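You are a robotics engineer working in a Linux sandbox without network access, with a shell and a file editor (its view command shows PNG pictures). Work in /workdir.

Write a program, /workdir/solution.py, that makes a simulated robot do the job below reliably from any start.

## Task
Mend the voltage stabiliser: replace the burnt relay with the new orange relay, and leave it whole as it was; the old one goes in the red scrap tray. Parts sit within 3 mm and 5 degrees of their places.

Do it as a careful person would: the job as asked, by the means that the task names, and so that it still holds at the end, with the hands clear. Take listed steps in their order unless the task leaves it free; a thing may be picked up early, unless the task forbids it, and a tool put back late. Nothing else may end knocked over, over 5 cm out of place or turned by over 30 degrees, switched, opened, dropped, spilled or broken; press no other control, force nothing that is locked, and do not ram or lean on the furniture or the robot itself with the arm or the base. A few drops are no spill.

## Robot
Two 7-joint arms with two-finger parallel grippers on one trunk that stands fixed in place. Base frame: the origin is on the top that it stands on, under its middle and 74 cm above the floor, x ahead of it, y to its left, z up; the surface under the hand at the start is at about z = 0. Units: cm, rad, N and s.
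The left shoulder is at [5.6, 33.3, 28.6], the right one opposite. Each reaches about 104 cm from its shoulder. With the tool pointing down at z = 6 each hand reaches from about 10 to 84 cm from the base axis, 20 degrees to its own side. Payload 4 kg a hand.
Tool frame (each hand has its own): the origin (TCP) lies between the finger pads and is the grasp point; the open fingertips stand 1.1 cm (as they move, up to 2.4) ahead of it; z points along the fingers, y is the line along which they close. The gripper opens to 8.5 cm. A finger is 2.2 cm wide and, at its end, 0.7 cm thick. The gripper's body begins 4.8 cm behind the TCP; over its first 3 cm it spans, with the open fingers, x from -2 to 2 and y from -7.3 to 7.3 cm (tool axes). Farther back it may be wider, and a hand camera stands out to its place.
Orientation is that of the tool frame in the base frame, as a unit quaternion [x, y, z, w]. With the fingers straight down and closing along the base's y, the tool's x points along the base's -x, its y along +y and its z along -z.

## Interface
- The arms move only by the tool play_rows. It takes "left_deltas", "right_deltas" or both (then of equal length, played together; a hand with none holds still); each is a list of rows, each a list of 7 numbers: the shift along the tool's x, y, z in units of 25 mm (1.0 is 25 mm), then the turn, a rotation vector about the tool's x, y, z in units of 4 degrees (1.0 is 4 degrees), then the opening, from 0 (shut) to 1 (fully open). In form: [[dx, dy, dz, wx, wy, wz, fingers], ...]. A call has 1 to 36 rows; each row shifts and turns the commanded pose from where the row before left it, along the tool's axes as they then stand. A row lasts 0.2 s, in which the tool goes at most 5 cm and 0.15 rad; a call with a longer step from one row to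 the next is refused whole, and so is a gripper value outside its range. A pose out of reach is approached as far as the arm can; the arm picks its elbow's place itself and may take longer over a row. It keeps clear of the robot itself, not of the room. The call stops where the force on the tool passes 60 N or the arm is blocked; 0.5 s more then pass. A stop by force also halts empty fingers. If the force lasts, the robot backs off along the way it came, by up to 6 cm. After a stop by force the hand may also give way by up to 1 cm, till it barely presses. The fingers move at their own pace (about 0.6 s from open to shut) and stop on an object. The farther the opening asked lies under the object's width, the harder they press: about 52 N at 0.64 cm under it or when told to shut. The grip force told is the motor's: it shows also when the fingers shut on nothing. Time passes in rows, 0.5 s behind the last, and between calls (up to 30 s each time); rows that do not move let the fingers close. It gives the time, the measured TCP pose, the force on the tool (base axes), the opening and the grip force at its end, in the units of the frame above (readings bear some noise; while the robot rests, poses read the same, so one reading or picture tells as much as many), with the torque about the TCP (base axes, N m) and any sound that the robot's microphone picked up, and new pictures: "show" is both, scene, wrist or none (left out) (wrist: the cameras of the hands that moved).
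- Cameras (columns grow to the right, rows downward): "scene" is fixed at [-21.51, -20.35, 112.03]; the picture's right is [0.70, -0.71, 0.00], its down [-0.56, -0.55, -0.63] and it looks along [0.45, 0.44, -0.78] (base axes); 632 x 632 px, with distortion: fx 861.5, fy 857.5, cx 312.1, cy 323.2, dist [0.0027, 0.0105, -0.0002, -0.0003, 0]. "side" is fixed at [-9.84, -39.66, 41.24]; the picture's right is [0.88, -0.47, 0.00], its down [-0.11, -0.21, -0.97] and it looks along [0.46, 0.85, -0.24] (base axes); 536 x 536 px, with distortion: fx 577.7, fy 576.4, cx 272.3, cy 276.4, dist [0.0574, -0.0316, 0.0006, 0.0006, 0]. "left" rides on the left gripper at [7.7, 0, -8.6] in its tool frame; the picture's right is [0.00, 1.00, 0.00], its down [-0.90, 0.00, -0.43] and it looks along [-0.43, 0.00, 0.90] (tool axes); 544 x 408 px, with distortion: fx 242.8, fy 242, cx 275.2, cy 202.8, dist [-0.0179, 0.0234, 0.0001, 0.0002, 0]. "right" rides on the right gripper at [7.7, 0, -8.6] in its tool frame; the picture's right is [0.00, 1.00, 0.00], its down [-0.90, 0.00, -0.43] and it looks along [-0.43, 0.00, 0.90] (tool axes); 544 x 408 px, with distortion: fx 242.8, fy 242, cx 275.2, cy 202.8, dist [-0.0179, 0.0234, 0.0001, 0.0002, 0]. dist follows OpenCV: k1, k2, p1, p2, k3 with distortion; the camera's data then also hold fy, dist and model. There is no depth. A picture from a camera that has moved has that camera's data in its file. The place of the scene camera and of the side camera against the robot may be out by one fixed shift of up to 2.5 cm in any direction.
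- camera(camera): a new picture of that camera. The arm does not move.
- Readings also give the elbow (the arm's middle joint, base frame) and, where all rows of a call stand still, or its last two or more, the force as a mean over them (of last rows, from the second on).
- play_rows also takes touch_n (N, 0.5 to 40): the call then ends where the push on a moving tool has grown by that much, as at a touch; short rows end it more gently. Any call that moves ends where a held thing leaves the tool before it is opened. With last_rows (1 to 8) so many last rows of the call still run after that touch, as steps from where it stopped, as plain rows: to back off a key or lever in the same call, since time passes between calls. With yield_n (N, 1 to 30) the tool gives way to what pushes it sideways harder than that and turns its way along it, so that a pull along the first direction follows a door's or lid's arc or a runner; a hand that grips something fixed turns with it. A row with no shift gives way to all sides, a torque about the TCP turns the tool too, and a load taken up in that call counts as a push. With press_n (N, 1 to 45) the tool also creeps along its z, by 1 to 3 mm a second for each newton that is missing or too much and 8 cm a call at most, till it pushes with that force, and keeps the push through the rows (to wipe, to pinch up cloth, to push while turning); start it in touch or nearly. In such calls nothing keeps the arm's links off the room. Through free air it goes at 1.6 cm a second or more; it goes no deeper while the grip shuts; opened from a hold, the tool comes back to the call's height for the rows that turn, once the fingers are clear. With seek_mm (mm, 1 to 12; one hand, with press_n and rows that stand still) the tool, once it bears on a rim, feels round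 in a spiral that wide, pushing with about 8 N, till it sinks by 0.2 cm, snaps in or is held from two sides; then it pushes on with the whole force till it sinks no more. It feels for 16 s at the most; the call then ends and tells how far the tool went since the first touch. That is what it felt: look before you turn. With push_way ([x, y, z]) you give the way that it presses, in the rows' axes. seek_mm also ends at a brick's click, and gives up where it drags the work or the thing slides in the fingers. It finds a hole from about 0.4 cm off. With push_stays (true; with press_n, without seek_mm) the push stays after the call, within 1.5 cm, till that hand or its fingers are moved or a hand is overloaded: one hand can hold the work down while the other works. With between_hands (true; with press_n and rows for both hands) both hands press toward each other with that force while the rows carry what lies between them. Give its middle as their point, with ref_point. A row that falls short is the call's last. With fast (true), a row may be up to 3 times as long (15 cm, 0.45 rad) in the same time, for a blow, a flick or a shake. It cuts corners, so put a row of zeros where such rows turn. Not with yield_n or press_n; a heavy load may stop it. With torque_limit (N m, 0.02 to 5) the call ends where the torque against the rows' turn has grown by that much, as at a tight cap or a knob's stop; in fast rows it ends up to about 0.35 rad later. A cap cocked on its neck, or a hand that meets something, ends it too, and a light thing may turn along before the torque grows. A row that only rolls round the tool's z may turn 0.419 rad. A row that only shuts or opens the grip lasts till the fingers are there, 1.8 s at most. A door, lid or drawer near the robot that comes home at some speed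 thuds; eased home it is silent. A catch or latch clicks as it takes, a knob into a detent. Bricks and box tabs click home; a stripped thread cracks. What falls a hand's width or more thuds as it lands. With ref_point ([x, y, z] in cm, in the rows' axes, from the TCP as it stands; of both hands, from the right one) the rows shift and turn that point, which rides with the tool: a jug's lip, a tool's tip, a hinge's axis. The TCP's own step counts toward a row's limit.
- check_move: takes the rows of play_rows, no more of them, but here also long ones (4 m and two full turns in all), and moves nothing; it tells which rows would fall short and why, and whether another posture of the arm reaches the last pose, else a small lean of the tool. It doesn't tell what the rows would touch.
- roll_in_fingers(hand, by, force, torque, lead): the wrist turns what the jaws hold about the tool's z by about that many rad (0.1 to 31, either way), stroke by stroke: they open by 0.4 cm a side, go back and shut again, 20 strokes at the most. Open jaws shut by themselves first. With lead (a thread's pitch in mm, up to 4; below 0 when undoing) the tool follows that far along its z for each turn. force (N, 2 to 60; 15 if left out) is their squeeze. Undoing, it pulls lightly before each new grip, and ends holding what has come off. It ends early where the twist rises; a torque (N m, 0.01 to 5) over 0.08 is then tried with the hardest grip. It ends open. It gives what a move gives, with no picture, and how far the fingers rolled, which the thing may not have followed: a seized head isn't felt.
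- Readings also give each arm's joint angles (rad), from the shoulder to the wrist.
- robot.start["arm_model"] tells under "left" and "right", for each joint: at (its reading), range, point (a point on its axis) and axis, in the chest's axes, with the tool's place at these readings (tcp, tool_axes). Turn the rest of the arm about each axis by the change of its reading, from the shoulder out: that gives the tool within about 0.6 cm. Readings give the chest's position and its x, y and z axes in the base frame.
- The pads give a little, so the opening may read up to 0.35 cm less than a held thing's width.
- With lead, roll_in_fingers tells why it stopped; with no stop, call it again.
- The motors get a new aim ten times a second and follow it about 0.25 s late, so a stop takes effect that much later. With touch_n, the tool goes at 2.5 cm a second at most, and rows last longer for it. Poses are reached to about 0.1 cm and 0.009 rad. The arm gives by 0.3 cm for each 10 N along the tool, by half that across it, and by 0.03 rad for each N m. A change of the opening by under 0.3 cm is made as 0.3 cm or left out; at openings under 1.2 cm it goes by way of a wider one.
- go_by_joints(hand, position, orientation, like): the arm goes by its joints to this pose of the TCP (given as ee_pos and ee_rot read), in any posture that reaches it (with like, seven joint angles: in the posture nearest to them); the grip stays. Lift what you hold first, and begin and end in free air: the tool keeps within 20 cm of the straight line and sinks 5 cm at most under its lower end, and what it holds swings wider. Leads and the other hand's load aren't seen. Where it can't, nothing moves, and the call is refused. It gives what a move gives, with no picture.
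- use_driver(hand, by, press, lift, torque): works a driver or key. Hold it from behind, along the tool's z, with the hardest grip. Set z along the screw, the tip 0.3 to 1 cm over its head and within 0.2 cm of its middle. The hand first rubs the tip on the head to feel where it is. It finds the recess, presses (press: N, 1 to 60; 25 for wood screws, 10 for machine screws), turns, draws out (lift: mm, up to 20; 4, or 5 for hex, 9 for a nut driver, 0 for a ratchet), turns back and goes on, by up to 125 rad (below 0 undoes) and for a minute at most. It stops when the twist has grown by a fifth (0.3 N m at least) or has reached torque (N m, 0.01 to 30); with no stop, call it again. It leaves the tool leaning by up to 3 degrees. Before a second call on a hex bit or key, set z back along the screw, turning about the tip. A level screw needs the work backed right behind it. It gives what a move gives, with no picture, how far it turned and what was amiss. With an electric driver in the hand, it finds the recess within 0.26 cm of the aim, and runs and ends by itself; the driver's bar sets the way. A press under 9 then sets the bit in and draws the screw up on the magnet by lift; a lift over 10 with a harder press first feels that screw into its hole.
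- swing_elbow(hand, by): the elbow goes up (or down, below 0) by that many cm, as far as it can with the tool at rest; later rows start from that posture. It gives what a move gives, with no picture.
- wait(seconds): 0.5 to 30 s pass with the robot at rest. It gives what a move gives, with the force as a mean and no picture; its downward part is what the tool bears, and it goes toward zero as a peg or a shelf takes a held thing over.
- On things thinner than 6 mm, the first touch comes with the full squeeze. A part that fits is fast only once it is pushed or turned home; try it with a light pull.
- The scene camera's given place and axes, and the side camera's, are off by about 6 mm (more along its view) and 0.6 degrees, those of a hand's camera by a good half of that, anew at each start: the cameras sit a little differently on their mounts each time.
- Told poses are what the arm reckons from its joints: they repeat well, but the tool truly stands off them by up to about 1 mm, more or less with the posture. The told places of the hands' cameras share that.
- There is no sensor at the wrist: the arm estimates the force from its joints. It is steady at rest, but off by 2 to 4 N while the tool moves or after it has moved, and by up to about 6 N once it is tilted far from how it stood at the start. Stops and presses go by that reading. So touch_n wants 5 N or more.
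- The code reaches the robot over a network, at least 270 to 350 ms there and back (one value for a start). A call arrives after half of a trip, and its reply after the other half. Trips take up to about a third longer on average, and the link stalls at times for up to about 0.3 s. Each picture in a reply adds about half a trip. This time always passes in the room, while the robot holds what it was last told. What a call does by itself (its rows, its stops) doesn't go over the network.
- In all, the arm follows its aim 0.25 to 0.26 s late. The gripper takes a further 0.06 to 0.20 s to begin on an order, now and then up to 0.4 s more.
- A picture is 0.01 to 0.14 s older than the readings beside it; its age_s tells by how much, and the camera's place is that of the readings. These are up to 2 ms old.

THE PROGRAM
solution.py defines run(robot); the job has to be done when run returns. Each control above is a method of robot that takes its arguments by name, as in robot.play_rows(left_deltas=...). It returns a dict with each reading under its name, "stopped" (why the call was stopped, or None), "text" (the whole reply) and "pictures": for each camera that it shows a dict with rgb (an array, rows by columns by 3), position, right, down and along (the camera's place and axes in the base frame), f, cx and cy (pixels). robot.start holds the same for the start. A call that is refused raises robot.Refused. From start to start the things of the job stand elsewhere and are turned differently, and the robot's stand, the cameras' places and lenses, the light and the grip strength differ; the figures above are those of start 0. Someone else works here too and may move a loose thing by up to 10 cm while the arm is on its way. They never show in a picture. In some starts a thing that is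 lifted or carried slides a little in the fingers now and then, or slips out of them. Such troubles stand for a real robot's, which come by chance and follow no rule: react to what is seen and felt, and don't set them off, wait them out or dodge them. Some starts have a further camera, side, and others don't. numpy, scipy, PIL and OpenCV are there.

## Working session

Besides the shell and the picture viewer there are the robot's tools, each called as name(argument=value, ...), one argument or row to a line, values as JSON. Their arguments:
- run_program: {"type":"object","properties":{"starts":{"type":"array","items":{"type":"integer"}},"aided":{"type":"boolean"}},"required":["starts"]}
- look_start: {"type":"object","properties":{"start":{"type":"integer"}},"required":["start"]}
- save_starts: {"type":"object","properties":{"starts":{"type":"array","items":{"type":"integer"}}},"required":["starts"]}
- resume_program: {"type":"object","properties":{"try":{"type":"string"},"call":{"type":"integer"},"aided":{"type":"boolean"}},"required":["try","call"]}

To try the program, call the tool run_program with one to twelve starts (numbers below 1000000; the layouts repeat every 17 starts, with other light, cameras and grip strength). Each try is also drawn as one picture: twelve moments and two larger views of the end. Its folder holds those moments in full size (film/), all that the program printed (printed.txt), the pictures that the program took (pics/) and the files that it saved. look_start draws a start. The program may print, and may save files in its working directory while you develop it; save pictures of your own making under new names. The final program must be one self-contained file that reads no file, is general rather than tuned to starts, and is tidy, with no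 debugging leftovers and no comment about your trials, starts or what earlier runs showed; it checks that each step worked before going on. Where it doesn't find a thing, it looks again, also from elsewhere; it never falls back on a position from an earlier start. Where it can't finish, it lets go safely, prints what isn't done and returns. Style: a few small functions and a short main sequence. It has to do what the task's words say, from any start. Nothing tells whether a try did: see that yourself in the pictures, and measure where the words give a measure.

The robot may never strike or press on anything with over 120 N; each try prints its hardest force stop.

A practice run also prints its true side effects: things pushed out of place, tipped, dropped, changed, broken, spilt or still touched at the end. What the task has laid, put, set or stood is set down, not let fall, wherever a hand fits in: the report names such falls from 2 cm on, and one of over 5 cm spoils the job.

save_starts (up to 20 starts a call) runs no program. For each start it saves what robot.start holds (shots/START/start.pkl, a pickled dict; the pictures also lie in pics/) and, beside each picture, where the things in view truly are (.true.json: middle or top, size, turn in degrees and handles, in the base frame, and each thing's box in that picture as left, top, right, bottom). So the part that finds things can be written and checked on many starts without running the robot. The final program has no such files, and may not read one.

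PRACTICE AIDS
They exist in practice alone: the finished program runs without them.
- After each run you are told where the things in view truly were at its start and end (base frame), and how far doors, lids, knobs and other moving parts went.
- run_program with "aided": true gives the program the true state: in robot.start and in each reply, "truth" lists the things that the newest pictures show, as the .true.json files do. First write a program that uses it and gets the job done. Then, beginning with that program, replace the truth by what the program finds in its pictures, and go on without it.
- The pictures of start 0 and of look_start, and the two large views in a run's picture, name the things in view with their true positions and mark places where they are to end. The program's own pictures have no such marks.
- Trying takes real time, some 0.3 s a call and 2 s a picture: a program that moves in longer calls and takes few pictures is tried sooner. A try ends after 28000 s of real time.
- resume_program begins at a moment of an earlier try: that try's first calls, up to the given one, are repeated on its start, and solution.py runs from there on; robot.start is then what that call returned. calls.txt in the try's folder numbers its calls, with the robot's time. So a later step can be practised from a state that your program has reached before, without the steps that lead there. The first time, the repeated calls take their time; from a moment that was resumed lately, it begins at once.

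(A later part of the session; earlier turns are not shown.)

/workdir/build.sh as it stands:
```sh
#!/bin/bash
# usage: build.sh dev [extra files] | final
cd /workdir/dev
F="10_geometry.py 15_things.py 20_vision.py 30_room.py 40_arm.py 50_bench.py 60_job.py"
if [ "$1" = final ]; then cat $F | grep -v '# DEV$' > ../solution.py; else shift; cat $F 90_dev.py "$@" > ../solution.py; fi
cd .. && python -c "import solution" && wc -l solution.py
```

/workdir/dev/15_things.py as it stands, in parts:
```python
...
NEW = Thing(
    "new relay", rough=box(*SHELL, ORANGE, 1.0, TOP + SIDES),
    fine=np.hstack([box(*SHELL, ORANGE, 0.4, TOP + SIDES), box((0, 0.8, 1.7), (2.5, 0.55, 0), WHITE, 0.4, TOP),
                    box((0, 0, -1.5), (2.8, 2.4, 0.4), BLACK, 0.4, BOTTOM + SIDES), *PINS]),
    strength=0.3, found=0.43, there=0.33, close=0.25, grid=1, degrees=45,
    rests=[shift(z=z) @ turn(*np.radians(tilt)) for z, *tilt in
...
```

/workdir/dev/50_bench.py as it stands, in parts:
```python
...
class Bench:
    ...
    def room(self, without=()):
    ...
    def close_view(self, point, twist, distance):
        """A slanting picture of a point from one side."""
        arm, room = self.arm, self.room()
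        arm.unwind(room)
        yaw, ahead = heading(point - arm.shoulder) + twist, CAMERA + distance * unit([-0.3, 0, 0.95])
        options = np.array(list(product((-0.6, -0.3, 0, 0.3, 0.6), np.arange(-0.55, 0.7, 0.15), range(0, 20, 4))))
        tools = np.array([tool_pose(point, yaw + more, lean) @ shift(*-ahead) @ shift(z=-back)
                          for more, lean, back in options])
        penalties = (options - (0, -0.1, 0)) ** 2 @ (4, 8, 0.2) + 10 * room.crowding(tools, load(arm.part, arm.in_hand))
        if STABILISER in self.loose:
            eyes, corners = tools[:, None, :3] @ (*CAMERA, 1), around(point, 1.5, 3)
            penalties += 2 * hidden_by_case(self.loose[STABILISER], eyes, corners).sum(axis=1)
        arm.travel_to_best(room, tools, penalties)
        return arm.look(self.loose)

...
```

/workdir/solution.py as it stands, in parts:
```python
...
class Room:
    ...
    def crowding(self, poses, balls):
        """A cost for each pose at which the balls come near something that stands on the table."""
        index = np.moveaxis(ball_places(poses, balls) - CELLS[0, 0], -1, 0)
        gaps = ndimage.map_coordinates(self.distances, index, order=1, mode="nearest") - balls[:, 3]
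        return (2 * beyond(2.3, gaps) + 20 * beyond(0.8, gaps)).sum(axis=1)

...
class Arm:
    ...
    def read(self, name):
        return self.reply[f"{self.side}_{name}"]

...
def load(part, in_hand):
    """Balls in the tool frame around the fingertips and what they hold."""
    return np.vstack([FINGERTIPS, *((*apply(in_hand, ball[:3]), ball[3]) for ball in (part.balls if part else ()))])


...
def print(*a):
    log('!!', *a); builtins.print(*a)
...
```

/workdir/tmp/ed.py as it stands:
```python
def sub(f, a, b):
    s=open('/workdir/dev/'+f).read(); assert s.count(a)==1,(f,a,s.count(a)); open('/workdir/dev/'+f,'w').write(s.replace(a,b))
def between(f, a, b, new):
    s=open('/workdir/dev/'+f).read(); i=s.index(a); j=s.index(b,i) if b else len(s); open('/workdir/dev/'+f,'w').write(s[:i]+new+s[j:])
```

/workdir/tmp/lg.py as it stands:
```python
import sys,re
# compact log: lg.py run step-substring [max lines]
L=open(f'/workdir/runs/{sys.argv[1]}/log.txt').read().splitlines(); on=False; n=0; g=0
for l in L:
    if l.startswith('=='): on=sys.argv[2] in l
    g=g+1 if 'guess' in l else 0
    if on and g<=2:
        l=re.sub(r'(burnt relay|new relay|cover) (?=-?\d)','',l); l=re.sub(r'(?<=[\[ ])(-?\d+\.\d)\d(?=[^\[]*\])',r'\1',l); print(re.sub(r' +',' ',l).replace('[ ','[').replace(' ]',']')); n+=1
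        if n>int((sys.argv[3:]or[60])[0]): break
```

```bash
cd /workdir && cat > dev/x_len.py <<'EOF'


# DEV harness: prefers the lengthwise pinch once
_holds, _pick = NEW.holds, pick
def pick(bench, part, goals, penalties=0.0):
    if part is NEW and not hasattr(bench, 'done_len'):
        NEW.holds = ((*_holds[0][:3], 200), (*_holds[1][:3], 0))
    try:
        _pick(bench, part, goals, penalties)
        if part is NEW: bench.done_len = 1
    finally:
        NEW.holds = _holds
STEPS = STEPS[:2]
EOF
./build.sh dev x_len.py; grep -h "inspect.*new relay" runs/04[12]*/log.txt | head -20 | cut -c1-140; cat runs/042_start54/calls.txt | grep -n -i "left the\|stopped" | head; wc -l runs/042_start54/calls.txt; sed -n 1,10p runs/042_start54/calls.txt
```

```text
1182 solution.py
inspect #10 new relay 0.89 [34.9  28.23  1.2 ] err [-0.08  0.06  0.  ] yaw -0.2 tilt 90/90
inspect #17 new relay 0.62 [35.09 20.13  1.2 ] err [-0.05  0.07 -0.2 ] yaw -93.6 tilt 90/90
inspect #23 new relay 0.65 [36.75 25.72  1.2 ] err [-0.    0.07 -0.2 ] yaw -91.4 tilt 90/90
inspect #33 new relay 0.88 [39.54 -1.8   1.2 ] err [ 0.    0.07 -0.2 ] yaw 89.7 tilt 90/90
inspect #10 new relay 0.73 [33.73 -0.4   1.2 ] err [-0.05  0.03  0.  ] yaw 0.6 tilt 90/90
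inspect #10 new relay 0.72 [32.45 17.05  1.2 ] err [-0.03 -0.02  0.  ] yaw -0.3 tilt 90/90
inspect #10 new relay 0.92 [10.56 11.71  1.2 ] err [-0.02 -0.02  0.  ] yaw 0.2 tilt 90/90
inspect #10 new relay 0.84 [39.91 19.6   1.2 ] err [ 0.02 -0.03  0.  ] yaw -0.1 tilt 90/90
inspect #10 new relay 0.91 [38.44 14.06  1.2 ] err [-0.13  0.01  0.  ] yaw -0.0 tilt 90/90
inspect #10 new relay 0.9 [23.08 26.    1.2 ] err [0.03 0.05 0.  ] yaw 1.0 tilt 90/90
inspect #32 new relay 0.44 [36.14 22.41 10.3 ] err [ 0.02  0.01 -0.03] yaw -0.4 tilt 2/2
inspect #34 new relay 0.16 [36.97 18.43 12.21] err [ 0.83 -3.55  2.26] yaw -90.2 tilt 84/2
inspect #36 new relay 0.21 [36.86 24.84 13.53] err [0.73 2.87 3.6 ] yaw 87.7 tilt 86/2
inspect #10 new relay 0.79 [39.19 32.35  1.2 ] err [ 0.11 -0.08  0.  ] yaw -0.1 tilt 90/90
inspect #10 new relay 0.88 [26.69 -5.68  1.2 ] err [ 0.05 -0.02  0.  ] yaw 0.5 tilt 90/90
inspect #16 new relay 0.87 [35.2 -1.   1.2] err [ 0.07 -0.03  0.  ] yaw -0.3 tilt 90/90
inspect #37 new relay 0.63 [27.31 15.98  1.2 ] err [-0.08  0.06 -0.2 ] yaw 89.1 tilt 90/90
inspect #42 new relay 0.64 [27.3 15.9  1.2] err [-0.08 -0.02 -0.2 ] yaw -90.4 tilt 90/90
inspect #47 new relay 0.58 [27.43 15.9   1.55] err [ 0.05 -0.02  0.15] yaw -90.2 tilt 90/90
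inspect #49 new relay 0.55 [27.22 15.94  1.2 ] err [-0.17  0.02 -0.2 ] yaw 89.4 tilt 90/90
359 runs/042_start54/calls.txt
1 5.4 s play_rows
2 12.1 s play_rows
3 13.7 s swing_elbow
4 14.1 s camera
5 17.8 s play_rows
6 18.2 s camera
7 21.9 s play_rows
8 22.4 s camera
9 26.3 s play_rows
10 26.7 s camera
```

run_program(
  starts=[54,52],
  aided=true,
)

```text
start 54: the program ran to its end; ended at 265 s after 80 calls; force stops 0; side effects: none; picture: runs/044_start54/film.png
truly, at the start (base frame, cm): voltage stabiliser middle [19.4, 18.8, 3.9], turned -93.0 degrees; orange relay middle [19.7, 23.7, 9.1], turned 87.0 degrees; orange relay middle [19.2, 13.8, 9.1], turned 87.0 degrees; orange relay middle [26.3, -5.4, 1.2], turned 51.0 degrees; clear cover middle [19.4, 18.8, 10.8], turned -93.0 degrees; burnt relay middle [19.4, 18.8, 9.1], turned 87.0 degrees; red scrap tray top [23.3, 40.0, 0.4], turned 90.0 degrees; leaflet middle [51.2, 19.9, 13.3], turned -77.0 degrees; yellow banana plug middle [35.7, 58.2, 0.6], turned 90.0 degrees; orange pack cover middle [41.3, -15.5, 6.6], turned -90.0 degrees; yellow banana plug middle [35.7, 63.4, 0.6], turned 90.0 degrees; red scrap tray middle [23.3, 40.0, 1.5], turned -90.0 degrees; yellow banana lead middle [23.4, 60.8, 0.3]; black banana plug middle [35.7, 70.2, 0.6], turned 90.0 degrees; black banana plug middle [35.7, 75.4, 0.6], turned 90.0 degrees; relay block middle [21.8, 4.0, 0.8], turned -90.0 degrees
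truly, at the end (base frame, cm): voltage stabiliser middle [19.4, 18.8, 3.9], turned -93.0 degrees; orange relay middle [19.7, 23.7, 9.1], turned 87.0 degrees; orange relay middle [19.2, 13.8, 9.1], turned 87.0 degrees; orange relay middle [34.0, 5.9, 2.2], turned 150.0 degrees; clear cover middle [19.4, 18.8, 10.8], turned -93.0 degrees; burnt relay middle [19.4, 18.8, 9.1], turned 87.0 degrees; red scrap tray top [23.3, 40.0, 0.4], turned 90.0 degrees; relay block middle [21.8, 4.0, 0.8], turned -90.0 degrees; orange pack cover middle [41.3, -15.5, 6.6], turned -90.0 degrees; leaflet middle [51.2, 19.9, 13.3], turned -77.0 degrees; cell holder middle [31.3, -15.5, 0.9], turned -90.0 degrees; cell holder middle [21.8, -15.5, 0.9], turned -90.0 degrees; teal cell middle [26.6, -45.8, 3.8], turned -60.0 degrees; blue spacer middle [32.3, -27.5, 1.5], turned 90.0 degrees; black thumb nut middle [38.3, -27.5, 0.8], turned 90.0 degrees; teal cell middle [26.6, -50.0, 3.8], turned 80.0 degrees
Trouble: the new relay has left the fingers.
The stabiliser is mended.

start 52: the program ran to its end; ended at 264 s after 69 calls; force stops 0; side effects: none; picture: runs/044_start52/film.png
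truly, at the start (base frame, cm): voltage stabiliser middle [36.0, 22.4, 3.9], turned -84.0 degrees; orange relay middle [35.5, 27.3, 9.1], turned 96.0 degrees; orange relay middle [36.6, 17.4, 9.1], turned 96.0 degrees; orange relay middle [22.7, 26.2, 1.2], turned 53.0 degrees; clear cover middle [36.0, 22.4, 10.8], turned -84.0 degrees; burnt relay middle [36.0, 22.4, 9.1], turned 96.0 degrees; red scrap tray top [28.3, 40.0, 0.4], turned 90.0 degrees; leaflet middle [55.2, 16.5, 13.3], turned -88.0 degrees; yellow banana plug middle [40.7, 58.2, 0.6], turned 90.0 degrees; yellow banana plug middle [40.7, 63.4, 0.6], turned 90.0 degrees; yellow banana lead middle [28.5, 60.8, 0.3]; orange pack cover middle [46.3, -15.5, 6.6], turned -90.0 degrees; red scrap tray middle [28.3, 40.0, 1.5], turned -90.0 degrees; black banana plug middle [40.7, 70.2, 0.6], turned 90.0 degrees; relay block middle [26.8, 4.0, 0.8], turned -90.0 degrees; black banana lead middle [28.5, 72.8, 0.3]
truly, at the end (base frame, cm): voltage stabiliser middle [36.0, 22.4, 3.9], turned -84.0 degrees; orange relay middle [35.5, 27.3, 9.1], turned 96.0 degrees; orange relay middle [36.6, 17.4, 9.1], turned 96.0 degrees; orange relay middle [38.1, 6.0, 2.2], turned 60.0 degrees; clear cover middle [36.0, 22.4, 10.8], turned -84.0 degrees; burnt relay middle [36.0, 22.4, 9.1], turned 96.0 degrees; red scrap tray top [28.3, 40.0, 0.4], turned 90.0 degrees; relay block middle [26.8, 4.0, 0.8], turned -90.0 degrees; leaflet middle [55.2, 16.5, 13.3], turned -88.0 degrees; orange pack cover middle [46.3, -15.5, 6.6], turned -90.0 degrees; cell holder middle [36.3, -15.5, 0.9], turned -90.0 degrees; cell holder middle [26.8, -15.5, 0.9], turned -90.0 degrees; teal cell middle [31.6, -45.8, 3.8], turned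 -60.0 degrees; teal cell middle [27.0, -45.8, 3.8], turned 160.0 degrees; blue spacer middle [37.3, -27.5, 1.5], turned 90.0 degrees; teal cell middle [31.6, -50.0, 3.8], turned 80.0 degrees
The stabiliser is mended.
```

```bash
cd /workdir && python tmp/lg.py 044_start54 stand; python tmp/lg.py 044_start52 stand; grep -n "left the" runs/044_start54/joints.txt | cut -c1-250
```

```text
== stand_on_table new relay t 124.7 cpu 53
 grip? 23.5 [43.3 -1.0 2.6 -1.1 0.1] [34. 14. 1.2] [33.7 -0.5 2.6 -2.3 0.1]
check #11 0.96 [26.7 -5.6 1.2] err [0.0 0.0 0.] yaw 0.6 tilt 90/90
confirm #12 0.87 [26.7 -5.6 1.2] err [0.0 0.0 0.] yaw 0.6 tilt 90/90
!! Trouble: the new relay has left the fingers.
 guess #15 0.82 [29.8 13.5 1.3] err [0.0 -0.1 0.1] yaw 0.5 tilt 89/90
 guess #15 0.23 [31.1 13.2 3.8] err [1.4 -0.7 2.2] yaw 179.0 tilt 10/90
inspect #17 0.83 [29.8 13.5 1.2] err [0.0 -0.0 0.] yaw 0.2 tilt 90/90
 grip? 29.3 [31.5 -0.7 2.8 -0.5 -0.7] [34. 6. 2.6] [39.3 -0.8 3.5 1.8 0.8]
check #18 0.82 [29.8 13.5 1.2] err [0.0 -0.0 0.] yaw 0.4 tilt 90/90
confirm #19 0.57 [29.8 13.5 1.2] err [0.0 -0.0 0.] yaw 0.4 tilt 90/90
 set [0.0 -0.0 0.1]
check #20 0.62 [34. 5.8 2.6] err [-0. -0.0 -0.0] yaw 0.3 tilt 0/0
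!! The stabiliser is mended.
== stand_on_table new relay t 123.3 cpu 52
 grip? 36.2 [17.8 -0.4 2.6 -1.7 -0.7] [16. -4. 1.4] [37.9 -1.2 2.0 -1.6 0.7]
check #11 0.95 [23.0 25.9 1.2] err [-0.0 0.0 0.] yaw 0.6 tilt 90/90
confirm #12 0.53 [23.0 25.9 1.2] err [-0.0 0.0 0.] yaw 0.6 tilt 90/90
 set [0.0 -0.0 0.2]
check #13 0.73 [16.0 -4.1 1.4] err [-0. -0.0 0.] yaw 179.4 tilt 90/90
 grip? 8.3 [39.3 -1.3 2.8 -0.0 -0.6] [38. 6. 2.6] [42.1 -0.7 3.4 1.7 0.9]
check #14 0.78 [16.0 -4.1 1.4] err [0.0 -0.1 0.] yaw -179.9 tilt 90/90
confirm #15 0.37 [16.0 -4.1 1.4] err [0.0 -0.1 0.] yaw -179.9 tilt 90/90
 set [0.0 0.0 0.0]
check #16 0.55 [38.0 6.0 2.6] err [-0.0 0.0 -0.0] yaw -0.1 tilt 0/0
!! The stabiliser is mended.
20:165.3 13 [33.74 -0.58  8.71 -2.3   0.18] [-0.03  0.63 -0.72  2.03  0.39  0.77  1.97]  stopped in row 12 (left hand): the held thing left the tool; the commanded pose is now the measured one
```

```bash
cd /workdir && ./build.sh dev
```

```text
1169 solution.py
```

run_program(
  starts=[54,57,58,59,60,61],
  aided=true,
)

```text
start 54: the program ran to its end; ended at 658 s after 236 calls; force stops 0; side effects: none; picture: runs/045_start54/film.png
truly, at the start (base frame, cm): voltage stabiliser middle [19.4, 18.8, 3.9], turned -93.0 degrees; orange relay middle [19.7, 23.7, 9.1], turned 87.0 degrees; orange relay middle [19.2, 13.8, 9.1], turned 87.0 degrees; orange relay middle [26.3, -5.4, 1.2], turned 51.0 degrees; clear cover middle [19.4, 18.8, 10.8], turned -93.0 degrees; burnt relay middle [19.4, 18.8, 9.1], turned 87.0 degrees; red scrap tray top [23.3, 40.0, 0.4], turned 90.0 degrees; leaflet middle [51.2, 19.9, 13.3], turned -77.0 degrees; yellow banana plug middle [35.7, 58.2, 0.6], turned 90.0 degrees; orange pack cover middle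 [41.3, -15.5, 6.6], turned -90.0 degrees; yellow banana plug middle [35.7, 63.4, 0.6], turned 90.0 degrees; red scrap tray middle [23.3, 40.0, 1.5], turned -90.0 degrees; yellow banana lead middle [23.4, 60.8, 0.3]; black banana plug middle [35.7, 70.2, 0.6], turned 90.0 degrees; black banana plug middle [35.7, 75.4, 0.6], turned 90.0 degrees; relay block middle [21.8, 4.0, 0.8], turned -90.0 degrees
truly, at the end (base frame, cm): voltage stabiliser middle [19.4, 18.8, 3.9], turned -93.0 degrees; orange relay middle [19.7, 23.7, 9.1], turned 87.0 degrees; orange relay middle [19.2, 13.8, 9.1], turned 87.0 degrees; orange relay middle [19.4, 18.8, 9.1], turned 87.0 degrees; clear cover middle [19.4, 18.8, 10.8], turned -93.0 degrees; burnt relay middle [23.1, 39.9, 2.6], turned 150.0 degrees; red scrap tray top [23.3, 40.0, 0.4], turned 90.0 degrees; relay block middle [21.8, 4.0, 0.8], turned -90.0 degrees; teal cell middle [26.6, -45.8, 3.8], turned -60.0 degrees; teal cell middle [26.6, -50.0, 3.8], turned 80.0 degrees; teal cell middle [22.0, -45.8, 3.8], turned 160.0 degrees; teal cell middle [22.0, -50.0, 3.8], turned 90.0 degrees; teal cell middle [26.6, -54.2, 3.8], turned 10.0 degrees; red scrap tray middle [23.3, 40.0, 1.5], turned -90.0 degrees; fuse block middle [34.8, -38.7, 0.7], turned -90.0 degrees; green contact board middle [36.0, -50.0, 2.1], turned -90.0 degrees
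Trouble: the new relay has moved.
Trouble: the new relay has moved.
The stabiliser is mended.

start 57: the program ran to its end; ended at 360 s after 134 calls; force stops 0; side effects: none; picture: runs/045_start57/film.png
truly, at the start (base frame, cm): voltage stabiliser middle [20.0, 14.4, 3.9], turned -92.0 degrees; orange relay middle [20.1, 19.4, 9.1], turned 88.0 degrees; orange relay middle [19.8, 9.4, 9.1], turned 88.0 degrees; orange relay middle [33.2, 1.0, 1.2], turned -55.0 degrees; clear cover middle [20.0, 14.4, 10.8], turned -92.0 degrees; burnt relay middle [20.0, 14.4, 9.1], turned 88.0 degrees; red scrap tray top [23.3, 35.0, 0.4], turned 90.0 degrees; leaflet middle [49.4, 11.2, 13.3], turned -96.0 degrees; yellow banana plug middle [35.7, 53.2, 0.6], turned 90.0 degrees; yellow banana plug middle [35.7, 58.4, 0.6], turned 90.0 degrees; orange pack cover middle [41.3, -20.5, 6.6], turned -90.0 degrees; black banana plug middle [35.7, 65.2, 0.6], turned 90.0 degrees; wiring chart middle [59.9, 73.8, 13.3], turned -90.0 degrees; yellow banana lead middle [23.4, 55.8, 0.3]; black banana plug middle [35.7, 70.4, 0.6], turned 90.0 degrees; red scrap tray middle [23.3, 35.0, 1.5], turned -90.0 degrees
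truly, at the end (base frame, cm): voltage stabiliser middle [20.0, 14.4, 3.9], turned -92.0 degrees; orange relay middle [20.1, 19.4, 9.1], turned 88.0 degrees; orange relay middle [19.8, 9.4, 9.1], turned 88.0 degrees; orange relay middle [20.0, 14.4, 9.1], turned 88.0 degrees; clear cover middle [20.0, 14.4, 10.8], turned -92.0 degrees; burnt relay middle [23.2, 35.2, 2.6], turned -150.0 degrees; red scrap tray top [23.3, 35.0, 0.4], turned 90.0 degrees; relay block middle [21.8, -1.0, 0.8], turned -90.0 degrees; teal cell middle [26.6, -50.8, 3.8], turned -60.0 degrees; leaflet middle [49.4, 11.2, 13.3], turned -96.0 degrees; red scrap tray middle [23.3, 35.0, 1.5], turned -90.0 degrees; blue spacer middle [32.3, -37.5, 1.5], turned 90.0 degrees; teal cell middle [22.0, -50.8, 3.8], turned 160.0 degrees; teal cell middle [26.6, -55.0, 3.8], turned 80.0 degrees; fuse block middle [34.8, -43.7, 0.7], turned -90.0 degrees; black thumb nut middle [38.3, -38.0, 0.8], turned 90.0 degrees
The stabiliser is mended.

start 58: the program ran to its end; ended at 430 s after 156 calls; force stops 0; side effects: none; picture: runs/045_start58/film.png
truly, at the start (base frame, cm): voltage stabiliser middle [14.6, 15.6, 3.9], turned -79.0 degrees; orange relay middle [13.7, 20.5, 9.1], turned 101.0 degrees; orange relay middle [15.6, 10.7, 9.1], turned 101.0 degrees; orange relay middle [35.4, 28.1, 1.2], turned -99.0 degrees; clear cover middle [14.6, 15.6, 10.8], turned -79.0 degrees; burnt relay middle [14.6, 15.6, 9.1], turned 101.0 degrees; red scrap tray top [23.3, 35.0, 0.4], turned 90.0 degrees; leaflet middle [51.6, 19.0, 13.3], turned -86.0 degrees; orange pack cover middle [41.3, -20.5, 6.6], turned -90.0 degrees; relay block middle [21.8, -1.0, 0.8], turned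 -90.0 degrees; cell holder middle [31.3, -20.5, 0.9], turned -90.0 degrees; cell holder middle [21.8, -20.5, 0.9], turned -90.0 degrees; red scrap tray middle [23.3, 35.0, 1.5], turned -90.0 degrees; black thumb nut middle [38.3, -32.5, 0.8], turned 90.0 degrees; blue spacer middle [32.3, -32.5, 1.5], turned 90.0 degrees
truly, at the end (base frame, cm): voltage stabiliser middle [14.6, 15.6, 3.9], turned -79.0 degrees; orange relay middle [13.7, 20.5, 9.1], turned 101.0 degrees; orange relay middle [15.6, 10.7, 9.1], turned 101.0 degrees; orange relay middle [14.6, 15.6, 9.1], turned 101.0 degrees; clear cover middle [14.6, 15.6, 10.8], turned -79.0 degrees; burnt relay middle [23.1, 35.0, 2.6], turned -150.0 degrees; red scrap tray top [23.3, 35.0, 0.4], turned 90.0 degrees; relay block middle [21.8, -1.0, 0.8], turned -90.0 degrees; teal cell middle [26.6, -50.8, 3.8], turned -60.0 degrees; blue spacer middle [32.3, -37.5, 1.5], turned 90.0 degrees; red scrap tray middle [23.3, 35.0, 1.5], turned -90.0 degrees; teal cell middle [22.0, -50.8, 3.8], turned 160.0 degrees; teal cell middle [26.6, -55.0, 3.8], turned 80.0 degrees; fuse block middle [34.8, -43.7, 0.7], turned -90.0 degrees; black thumb nut middle [38.3, -38.0, 0.8], turned 90.0 degrees; blue spacer middle [32.3, -32.5, 1.5], turned 90.0 degrees
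The stabiliser is mended.

start 59: the program ran to its end; ended at 375 s after 138 calls; force stops 0; side effects: none; picture: runs/045_start59/film.png
truly, at the start (base frame, cm): voltage stabiliser middle [22.1, 35.3, 3.9], turned -96.0 degrees; orange relay middle [22.6, 40.3, 9.1], turned 84.0 degrees; orange relay middle [21.6, 30.3, 9.1], turned 84.0 degrees; orange relay middle [29.9, 21.2, 1.2], turned -10.0 degrees; clear cover middle [22.1, 35.3, 10.8], turned -96.0 degrees; burnt relay middle [22.1, 35.3, 9.1], turned 84.0 degrees; red scrap tray top [23.3, 55.0, 0.4], turned 90.0 degrees; orange pack cover middle [41.3, -0.5, 6.6], turned -90.0 degrees; cell holder middle [31.3, -0.5, 0.9], turned -90.0 degrees; black thumb nut middle [38.3, -12.5, 0.8], turned 90.0 degrees; blue spacer middle [32.3, -12.5, 1.5], turned 90.0 degrees; cell holder middle [21.8, -0.5, 0.9], turned -90.0 degrees; blue spacer middle [32.3, -17.5, 1.5], turned 90.0 degrees; black thumb nut middle [38.3, -18.0, 0.8], turned 90.0 degrees; leaflet middle [58.2, -17.5, 13.3], turned -90.0 degrees; battery pack base middle [23.3, -17.5, 4.4], turned -90.0 degrees
truly, at the end (base frame, cm): voltage stabiliser middle [22.1, 35.3, 3.9], turned -96.0 degrees; orange relay middle [22.6, 40.3, 9.1], turned 84.0 degrees; orange relay middle [21.6, 30.3, 9.1], turned 84.0 degrees; orange relay middle [22.1, 35.3, 9.1], turned 84.0 degrees; clear cover middle [22.1, 35.3, 10.8], turned -96.0 degrees; burnt relay middle [23.1, 55.1, 2.6], turned -30.0 degrees; red scrap tray top [23.3, 55.0, 0.4], turned 90.0 degrees; red scrap tray middle [23.3, 55.0, 1.5], turned -90.0 degrees; teal cell middle [26.6, -39.2, 3.8], turned 10.0 degrees; leaflet middle [50.5, 36.0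, 13.3], turned -81.0 degrees; teal cell middle [26.6, -35.0, 3.8], turned 80.0 degrees; teal cell middle [26.6, -30.8, 3.8], turned -60.0 degrees; teal cell middle [22.0, -35.0, 3.8], turned 90.0 degrees; green contact board middle [36.0, -35.0, 2.1], turned -90.0 degrees; teal cell middle [22.0, -30.8, 3.8], turned 160.0 degrees; board rest middle [36.0, -35.0, 0.7], turned -90.0 degrees
The stabiliser is mended.

start 60: the program ran to its end; ended at 437 s after 159 calls; force stops 0; side effects: none; picture: runs/045_start60/film.png
truly, at the start (base frame, cm): voltage stabiliser middle [27.6, 36.4, 3.9], turned -57.0 degrees; orange relay middle [24.8, 40.5, 9.1], turned 123.0 degrees; orange relay middle [30.3, 32.2, 9.1], turned 123.0 degrees; orange relay middle [29.2, 19.2, 1.2], turned -16.0 degrees; clear cover middle [27.6, 36.4, 10.8], turned -57.0 degrees; burnt relay middle [27.6, 36.4, 9.1], turned 123.0 degrees; red scrap tray top [23.3, 55.0, 0.4], turned 90.0 degrees; leaflet middle [53.2, 36.0, 13.3], turned -87.0 degrees; orange pack cover middle [41.3, -0.5, 6.6], turned -90.0 degrees; cell holder middle [31.3, -0.5, 0.9], turned -90.0 degrees; red scrap tray middle [23.3, 55.0, 1.5], turned -90.0 degrees; cell holder middle [21.8, -0.5, 0.9], turned -90.0 degrees; blue spacer middle [32.3, -12.5, 1.5], turned 90.0 degrees; black thumb nut middle [38.3, -12.5, 0.8], turned 90.0 degrees; relay block middle [21.8, 19.0, 0.8], turned -90.0 degrees
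truly, at the end (base frame, cm): voltage stabiliser middle [27.6, 36.4, 3.9], turned -57.0 degrees; orange relay middle [24.8, 40.5, 9.1], turned 123.0 degrees; orange relay middle [30.3, 32.2, 9.1], turned 123.0 degrees; orange relay middle [27.6, 36.4, 9.1], turned 123.0 degrees; clear cover middle [27.6, 36.4, 10.8], turned -57.0 degrees; burnt relay middle [23.5, 55.2, 2.6], turned 120.0 degrees; red scrap tray top [23.3, 55.0, 0.4], turned 90.0 degrees; leaflet middle [53.2, 36.0, 13.3], turned -87.0 degrees; relay block middle [21.7, 19.0, 0.8], turned -90.0 degrees; teal cell middle [26.6, -39.2, 3.8], turned 10.0 degrees; teal cell middle [26.6, -35.0, 3.8], turned 80.0 degrees; red scrap tray middle [23.3, 55.0, 1.5], turned -90.0 degrees; teal cell middle [26.6, -30.8, 3.8], turned -60.0 degrees; teal cell middle [22.0, -35.0, 3.8], turned 90.0 degrees; green contact board middle [36.0, -35.0, 2.1], turned -90.0 degrees; teal cell middle [22.0, -30.8, 3.8], turned 160.0 degrees
Trouble: the new relay has moved.
The stabiliser is mended.

start 61: the program ran to its end; ended at 361 s after 133 calls; force stops 0; side effects: none; picture: runs/045_start61/film.png
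truly, at the start (base frame, cm): voltage stabiliser middle [34.9, 22.7, 3.9], turned -94.0 degrees; orange relay middle [35.3, 27.6, 9.1], turned 86.0 degrees; orange relay middle [34.6, 17.7, 9.1], turned 86.0 degrees; orange relay middle [34.2, -0.4, 1.2], turned -86.0 degrees; clear cover middle [34.9, 22.7, 10.8], turned -94.0 degrees; burnt relay middle [34.9, 22.7, 9.1], turned 86.0 degrees; red scrap tray top [28.3, 40.0, 0.4], turned 90.0 degrees; orange pack cover middle [46.3, -15.5, 6.6], turned -90.0 degrees; relay block middle [26.8, 4.0, 0.8], turned -90.0 degrees; yellow banana plug middle [40.7, 58.2, 0.6], turned 90.0 degrees; leaflet middle [57.7, 24.4, 13.3], turned -86.0 degrees; cell holder middle [36.3, -15.5, 0.9], turned -90.0 degrees; red scrap tray middle [28.3, 40.0, 1.5], turned -90.0 degrees; yellow banana plug middle [40.7, 63.4, 0.6], turned 90.0 degrees; yellow banana lead middle [28.4, 60.8, 0.3]; cell holder middle [26.8, -15.5, 0.9], turned -90.0 degrees
truly, at the end (base frame, cm): voltage stabiliser middle [34.7, 22.7, 3.9], turned -94.0 degrees; orange relay middle [35.1, 27.7, 9.1], turned 86.0 degrees; orange relay middle [34.4, 17.7, 9.1], turned 86.0 degrees; orange relay middle [34.7, 22.7, 9.1], turned 86.0 degrees; clear cover middle [34.7, 22.7, 10.8], turned -94.0 degrees; burnt relay middle [28.2, 40.0, 2.6], turned 60.0 degrees; red scrap tray top [28.3, 40.0, 0.4], turned 90.0 degrees; leaflet middle [57.7, 24.4, 13.3], turned -86.0 degrees; teal cell middle [31.6, -45.8, 3.8], turned -60.0 degrees; red scrap tray middle [28.3, 40.0, 1.5], turned -90.0 degrees; teal cell middle [27.0, -45.8, 3.8], turned 160.0 degrees; teal cell middle [31.6, -50.0, 3.8], turned 80.0 degrees; relay block middle [26.8, 4.0, 0.8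], turned -90.0 degrees; teal cell middle [27.0, -50.0, 3.8], turned 90.0 degrees; teal cell middle [31.6, -54.2, 3.8], turned 10.0 degrees; blue spacer middle [37.3, -32.5, 1.5], turned 90.0 degrees
The stabiliser is mended.
```

```bash
cd /workdir && python tmp/sum.py 45; python tmp/lg.py 045_start54 'new relay' 70; python tmp/lg.py 045_start61 '' 100 | grep -v guess | tail -42
```

```text
045_start54 grips [24, 9, 3, 24, 23, 40, 9, 9, 23, 3] sets 6 
     [fit new] !! Trouble: the new relay has moved. 
     inspect#31 new relay 0.78 [  0.06  -0.02  -0.2  -88.7 ] 
     check#32 new relay 0.7 [  0.07   0.14  -0.2  -88.6 ] 
     check#34 new relay 0.67 [  0.16   0.02  -0.2  -88.6 ] 
     check#35 new relay 0.61 [ 0.42  0.51 -0.2  89.5 ] 
     [fit new] !! Trouble: the new relay has moved.
045_start57 grips [23, 3, 15, 83, 3] sets 3
045_start58 grips [27, 9, 3, 19, 18, 3] sets 4 
     [fit new] NO SNAP [-0.01 -0.1   0.79] ['', '']
045_start59 grips [28, 5, 17, 20, 5] sets 3 
     check#16 cover 0.79 [-0.08  0.33 -0.    0.1 ]
045_start60 grips [21, 13, 14, 17, 3, 19, 19, 3] sets 3 
     [stand_on_table new] !! Trouble: the new relay has moved.
045_start61 grips [12, 2, 12, 12, 2] sets 3
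check cover [0.77 0.79 0.87]; check new relay [0.55 0.6  0.6 ]; check scrap tray [0.8  0.84 0.84]; check stabiliser [0.66 0.74 0.79]; confirm cover [0.51 0.61 0.66]; confirm new relay [-0.2  -0.06  0.19]; confirm stabiliser [0.44 0.44 0.45]; inspect new relay [0.61 0.7  0.71]; inspect scrap tray [0.85 0.91 0.92]; inspect stabiliser [0.8  0.81 0.82]
== stand_on_table new relay t 123.4 cpu 61
 grip? 23.9 [43.7 -1.0 2.8 0.4 0.1] [36. 12. 1.2] [36.5 -0.6 2.8 -1.2 0.1]
check #11 0.88 [26.6 -5.6 1.2] err [0.0 -0.0 0.] yaw 0.4 tilt 90/90
confirm #12 0.59 [26.6 -5.6 1.2] err [0.0 -0.0 0.] yaw 0.4 tilt 90/90
 set [0.0 0.0 0.0]
check #13 0.92 [36.0 11.9 1.2] err [0.0 -0.0 0.] yaw 0.2 tilt 90/90
 grip? 9.0 [37. -0.6 2.8 -1.1 -0.7] [36. 8. 2.6] [39.3 -0.7 3.5 1.7 0.8]
check #14 0.9 [36. 12.0 1.2] err [0.0 0.0 0.] yaw 0.2 tilt 90/90
confirm #15 0.6 [36. 12.0 1.2] err [0.0 0.0 0.] yaw 0.2 tilt 90/90
 set [0.0 0.0 -0.]
check #16 0.62 [34.0 3.9 2.6] err [0.0 -0.0 -0.0] yaw 0.2 tilt 0/0
== fit new relay t 324.8 cpu 103
 grip? 23.0 [40.5 -0.8 3.7 0.2 -0.1] [19.4 18.7 9.5] [19.7 -0.8 10.6 -0.8 -0.1]
check #25 0.82 [34.0 3.9 2.6] err [0.0 -0.0 -0.0] yaw 0.5 tilt 0/0
confirm #26 -0.06 [34.0 3.9 2.6] err [-7.1 -4.4 0.7] yaw -157.5 tilt 0/90
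!! Trouble: the new relay has moved.
 guess #29 0.79 [41.4 8.0 1.5] err [0.0 0. 0.1] yaw -89.1 tilt 95/90
 guess #29 0.26 [41.9 7.9 4.6] err [0.7 -0.4 2.8] yaw 141.5 tilt 10/90
inspect #31 0.78 [41.5 8.0 1.2] err [0.0 -0.0 -0.2] yaw 91.3 tilt 90/90
 grip? 39.9 [43.1 -0.6 2.8 -0.2 0.2] [32. 6. 1.2] [37.4 -0.8 2.8 -1.3 0.2]
check #32 0.7 [41.5 8.2 1.2] err [0.0 0.1 -0.2] yaw 91.4 tilt 90/90
confirm #33 0.53 [41.5 8.2 1.2] err [0.0 0.1 -0.2] yaw 91.4 tilt 90/90
 set [0.0 -0.0 0.0]
check #34 0.67 [32.1 5.9 1.2] err [0.1 0.0 -0.2] yaw 91.4 tilt 90/90
 grip? 9.1 [37.9 -0.8 2.8 -1.2 -0.7] [34. 2. 2.6] [41.4 -0.8 3.5 1.4 0.8]
check #35 0.61 [32.4 6.4 1.2] err [0.4 0.5 -0.2] yaw 89.5 tilt 90/90
confirm #36 0.19 [32.4 6.4 1.2] err [0.4 0.5 -0.2] yaw 89.5 tilt 90/90
!! Trouble: the new relay has moved.
 guess #39 0.75 [31.9 5.8 1.5] err [-0.0 -0.1 0.1] yaw 88.7 tilt 89/90
 guess #39 0.23 [32.8 5.6 4.2] err [0.6 -0.6 2.4] yaw -157.5 tilt 2/90
inspect #41 0.61 [31.9 5.8 1.4] err [-0.0 -0.0 0.] yaw -180.0 tilt 90/90
 grip? 9.3 [37.8 -0.8 2.7 1.8 0.7] [32. 2. 2.6] [40.2 -0.9 3.6 -1.7 -0.7]
check #42 0.73 [31.9 5.8 1.4] err [-0.0 -0.1 0.] yaw 179.7 tilt 90/90
confirm #43 0.65 [31.9 5.8 1.4] err [-0.0 -0.1 0.] yaw 179.7 tilt 90/90
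 set [0.0 -0.0 0.0]
check #44 0.72 [32.1 2.0 2.6] err [0.1 0.0 -0.0] yaw -0.1 tilt 0/0
 grip? 23.3 [40.5 -0.8 3.7 1.3 -0.1] [19.4 18.7 9.5] [19.7 -0.8 10.6 -0.8 -0.1]
check #45 0.79 [32.0 1.9 2.6] err [0.0 -0.0 -0.0] yaw 0.4 tilt 0/0
confirm #46 0.48 [32.0 1.9 2.6] err [0.0 -0.0 -0.0] yaw 0.4 tilt 0/0
 held #47 0 [19.4 18.6 15.5] err [0.0 0.0 0.0] yaw 0.0 tilt 0/0
check #47 stabiliser 0.84 [19.4 18.7 0.] err [0.0 -0.0 0.] yaw -179.9 tilt 0/0
 held #48 0 [19.3 18.8 11.6] err [0.0 0.1 0.0] yaw 0.0 tilt 0/0
confirm #48 stabiliser 0.52 [19.4 18.7 0.] err [0.0 -0.0 0.] yaw -179.9 tilt 0/0
 touch [0.0 0.0 0.7] ['']
 pressed [0.0 0.0 0.0] ['', 'snap']
 eased [0.0 0.0 0.0] [-0.2, 3.3, 7.9]
confirm #12 0.67 [33.7 -0.5 1.2] err [-0.0 -0.0 0.] yaw 0.5 tilt 90/90
 set [-0.0 -0.0 -0.0]
check #13 0.7 [39.9 5.9 2.6] err [-0.0 -0.0 -0.0] yaw -0.4 tilt 0/0
== stand_on_table cover t 190.3 cpu 82
 grip? 2.5 [30.7 -0.3 15.2 -1.3 0.] [14. 8. 6.5] [26.2 -1.2 8.2 -0.3 0.]
check #14 stabiliser 0.95 [34.9 22.5 0.] err [0.0 -0.1 0.] yaw 179.9 tilt 0/0
confirm #15 stabiliser 0.58 [34.9 22.5 0.] err [0.0 -0.1 0.] yaw 179.9 tilt 0/0
 set [0.0 0.0 -0.0]
check #16 0.99 [14.0 7.9 6.5] err [-0.0 -0.1 0.] yaw 179.5 tilt 0/0
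== single_out burnt relay t 234.6 cpu 86
 orange [0.3 -0.2 0.2]
== scrap burnt relay t 241.1 cpu 86
 grip? 12.0 [30.7 -0.3 10.6 -1.3 0.0] [28.2 39.8 3.] [23.3 0.3 4.1 -2.4 0.0]
check #18 stabiliser 0.96 [34.9 22.5 0.] err [0.0 -0.1 0.] yaw 179.9 tilt 0/0
confirm #19 stabiliser 0.57 [34.9 22.5 0.] err [0.0 -0.1 0.] yaw 179.9 tilt 0/0
 held #20 0 [28.1 39.8 8.8] err [0.0 -0.0 -0.0] yaw 0.2 tilt 0/0
check #20 scrap tray 0.8 [28.2 39.9 0.] err [-0.0 -0.0 0.] yaw -179.9 tilt 0/0
 set [-0.0 -0.0 -0.0]
check #21 scrap tray 0.96 [28.2 39.9 0.] err [-0.0 -0.0 0.] yaw -179.7 tilt 0/0
== fit new relay t 275.9 cpu 89
 grip? 11.9 [43.5 -0.6 3.7 0.1 -0.0] [34.9 22.5 9.5] [30.8 -0.3 10.6 -1.2 -0.0]
check #22 0.83 [40.0 5.9 2.6] err [0.0 -0.0 -0.0] yaw -0.2 tilt 0/0
confirm #23 0.55 [40.0 5.9 2.6] err [0.0 -0.0 -0.0] yaw -0.2 tilt 0/0
 held #24 0 [34.9 22.5 15.5] err [0.0 -0.0 0.0] yaw 0.3 tilt 0/0
check #24 stabiliser 0.83 [34.7 22.6 0.] err [0.0 -0.0 0.] yaw 180.0 tilt 0/0
 held #25 0 [34.8 22.5 11.7] err [-0. -0.0 -0.0] yaw -0.2 tilt 0/0
confirm #25 stabiliser 0.58 [34.7 22.6 0.] err [0.0 -0.0 0.] yaw 180.0 tilt 0/0
 touch [-0.0 0.0 0.6] ['']
 pressed [-0.0 0.0 0.0] ['', 'snap']
 eased [-0.0 0.0 0.0] [-3.8, -1.5, 8.6]
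== fit cover t 318.4 cpu 91
 grip? 2.5 [26.3 -1.2 8.2 -0.3 0.] [34.7 22.6 13.5] [30.6 -0.3 15.2 -1.2 0.]
check #26 0.99 [14.0 7.9 6.5] err [-0.0 -0.1 0.] yaw 179.5 tilt 0/0
confirm #27 0.85 [14.0 7.9 6.5] err [-0.0 -0.1 0.] yaw 179.5 tilt 0/0
 held #28 0 [34.7 22.6 19.4] err [-0.0 -0.1 -0.0] yaw -180.0 tilt 0/0
check #28 stabiliser 0.79 [34.7 22.6 0.] err [0.0 -0.0 0.] yaw 180.0 tilt 0/0
 held #29 0 [34.7 22.5 15.7] err [-0.0 -0.1 0.] yaw -180.0 tilt 0/0
confirm #29 stabiliser 0.64 [34.7 22.6 0.] err [0.0 -0.0 0.] yaw 180.0 tilt 0/0
 touch [0.0 -0.0 0.1] ['']
 pressed [0.0 -0.0 -0.0] ['', 'snap']
 eased [0. -0.0 -0.0] [-1.9, -2.2, 8.6]
!! The stabiliser is mended.
```

```bash
cd /workdir && cp -r dev old/dev5 && PYTHONPATH=tmp python - <<'EOF'
from ed import *
sub('50_bench.py', """        penalties = (options - (0, -0.1, 0)) ** 2 @ (4, 8, 0.2) + 10 * room.crowding(tools, load(arm.part, arm.in_hand))
""", """        penalties = (options - (0, -0.1, 0)) ** 2 @ (4, 8, 0.2)
        penalties += 10 * room.crowding(tools, load(arm.part, arm.in_hand))
""")
EOF
./build.sh final && awk 'length > 116 {print FILENAME": "FNR": "length}' solution.py; grep -n "DEV\|log(\|report(\|open(" solution.py; python -m pyflakes solution.py 2>&1 | head; python -m pycodestyle --max-line-length=120 solution.py 2>&1 | head; tail -c 200 solution.py | cat -A | tail -4; python - <<'EOF'
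import re
s=open('/workdir/solution.py').read()
print('triple blanks', len(re.findall(r'\n\n\n\n', s)))
import ast
t=ast.parse(s)
names=[n.name for n in ast.walk(t) if isinstance(n,(ast.FunctionDef,ast.ClassDef))]
for n in ast.walk(t):
    if isinstance(n,ast.Assign) and n.col_offset==0:
        names+= [x.id for x in ast.walk(n.targets[0]) if isinstance(x,ast.Name)]
print([n for n in names if len(re.findall(r'\b'+n+r'\b',s))<2])
print(sorted([(n.end_lineno-n.lineno+1,n.name) for n in ast.walk(t) if isinstance(n,ast.FunctionDef)])[-6:])
EOF
```

```text
1103 solution.py
256:        tone = np.log(rgb / white)
python3.13: No module named pyflakes
python3.13: No module named pycodestyle
        if stuck or not attempt(bench, step, thing):$
            undone.append(text)$
    bench.arm.back_off()$
    print(f"Not done: {'; '.join(undone)}." if undone else "The stabiliser is mended.")$
triple blanks 0
['run']
[(17, 'choose_grip'), (17, 'profiles'), (18, 'locate'), (18, 'push_home'), (20, 'pick'), (22, 'refine')]
```

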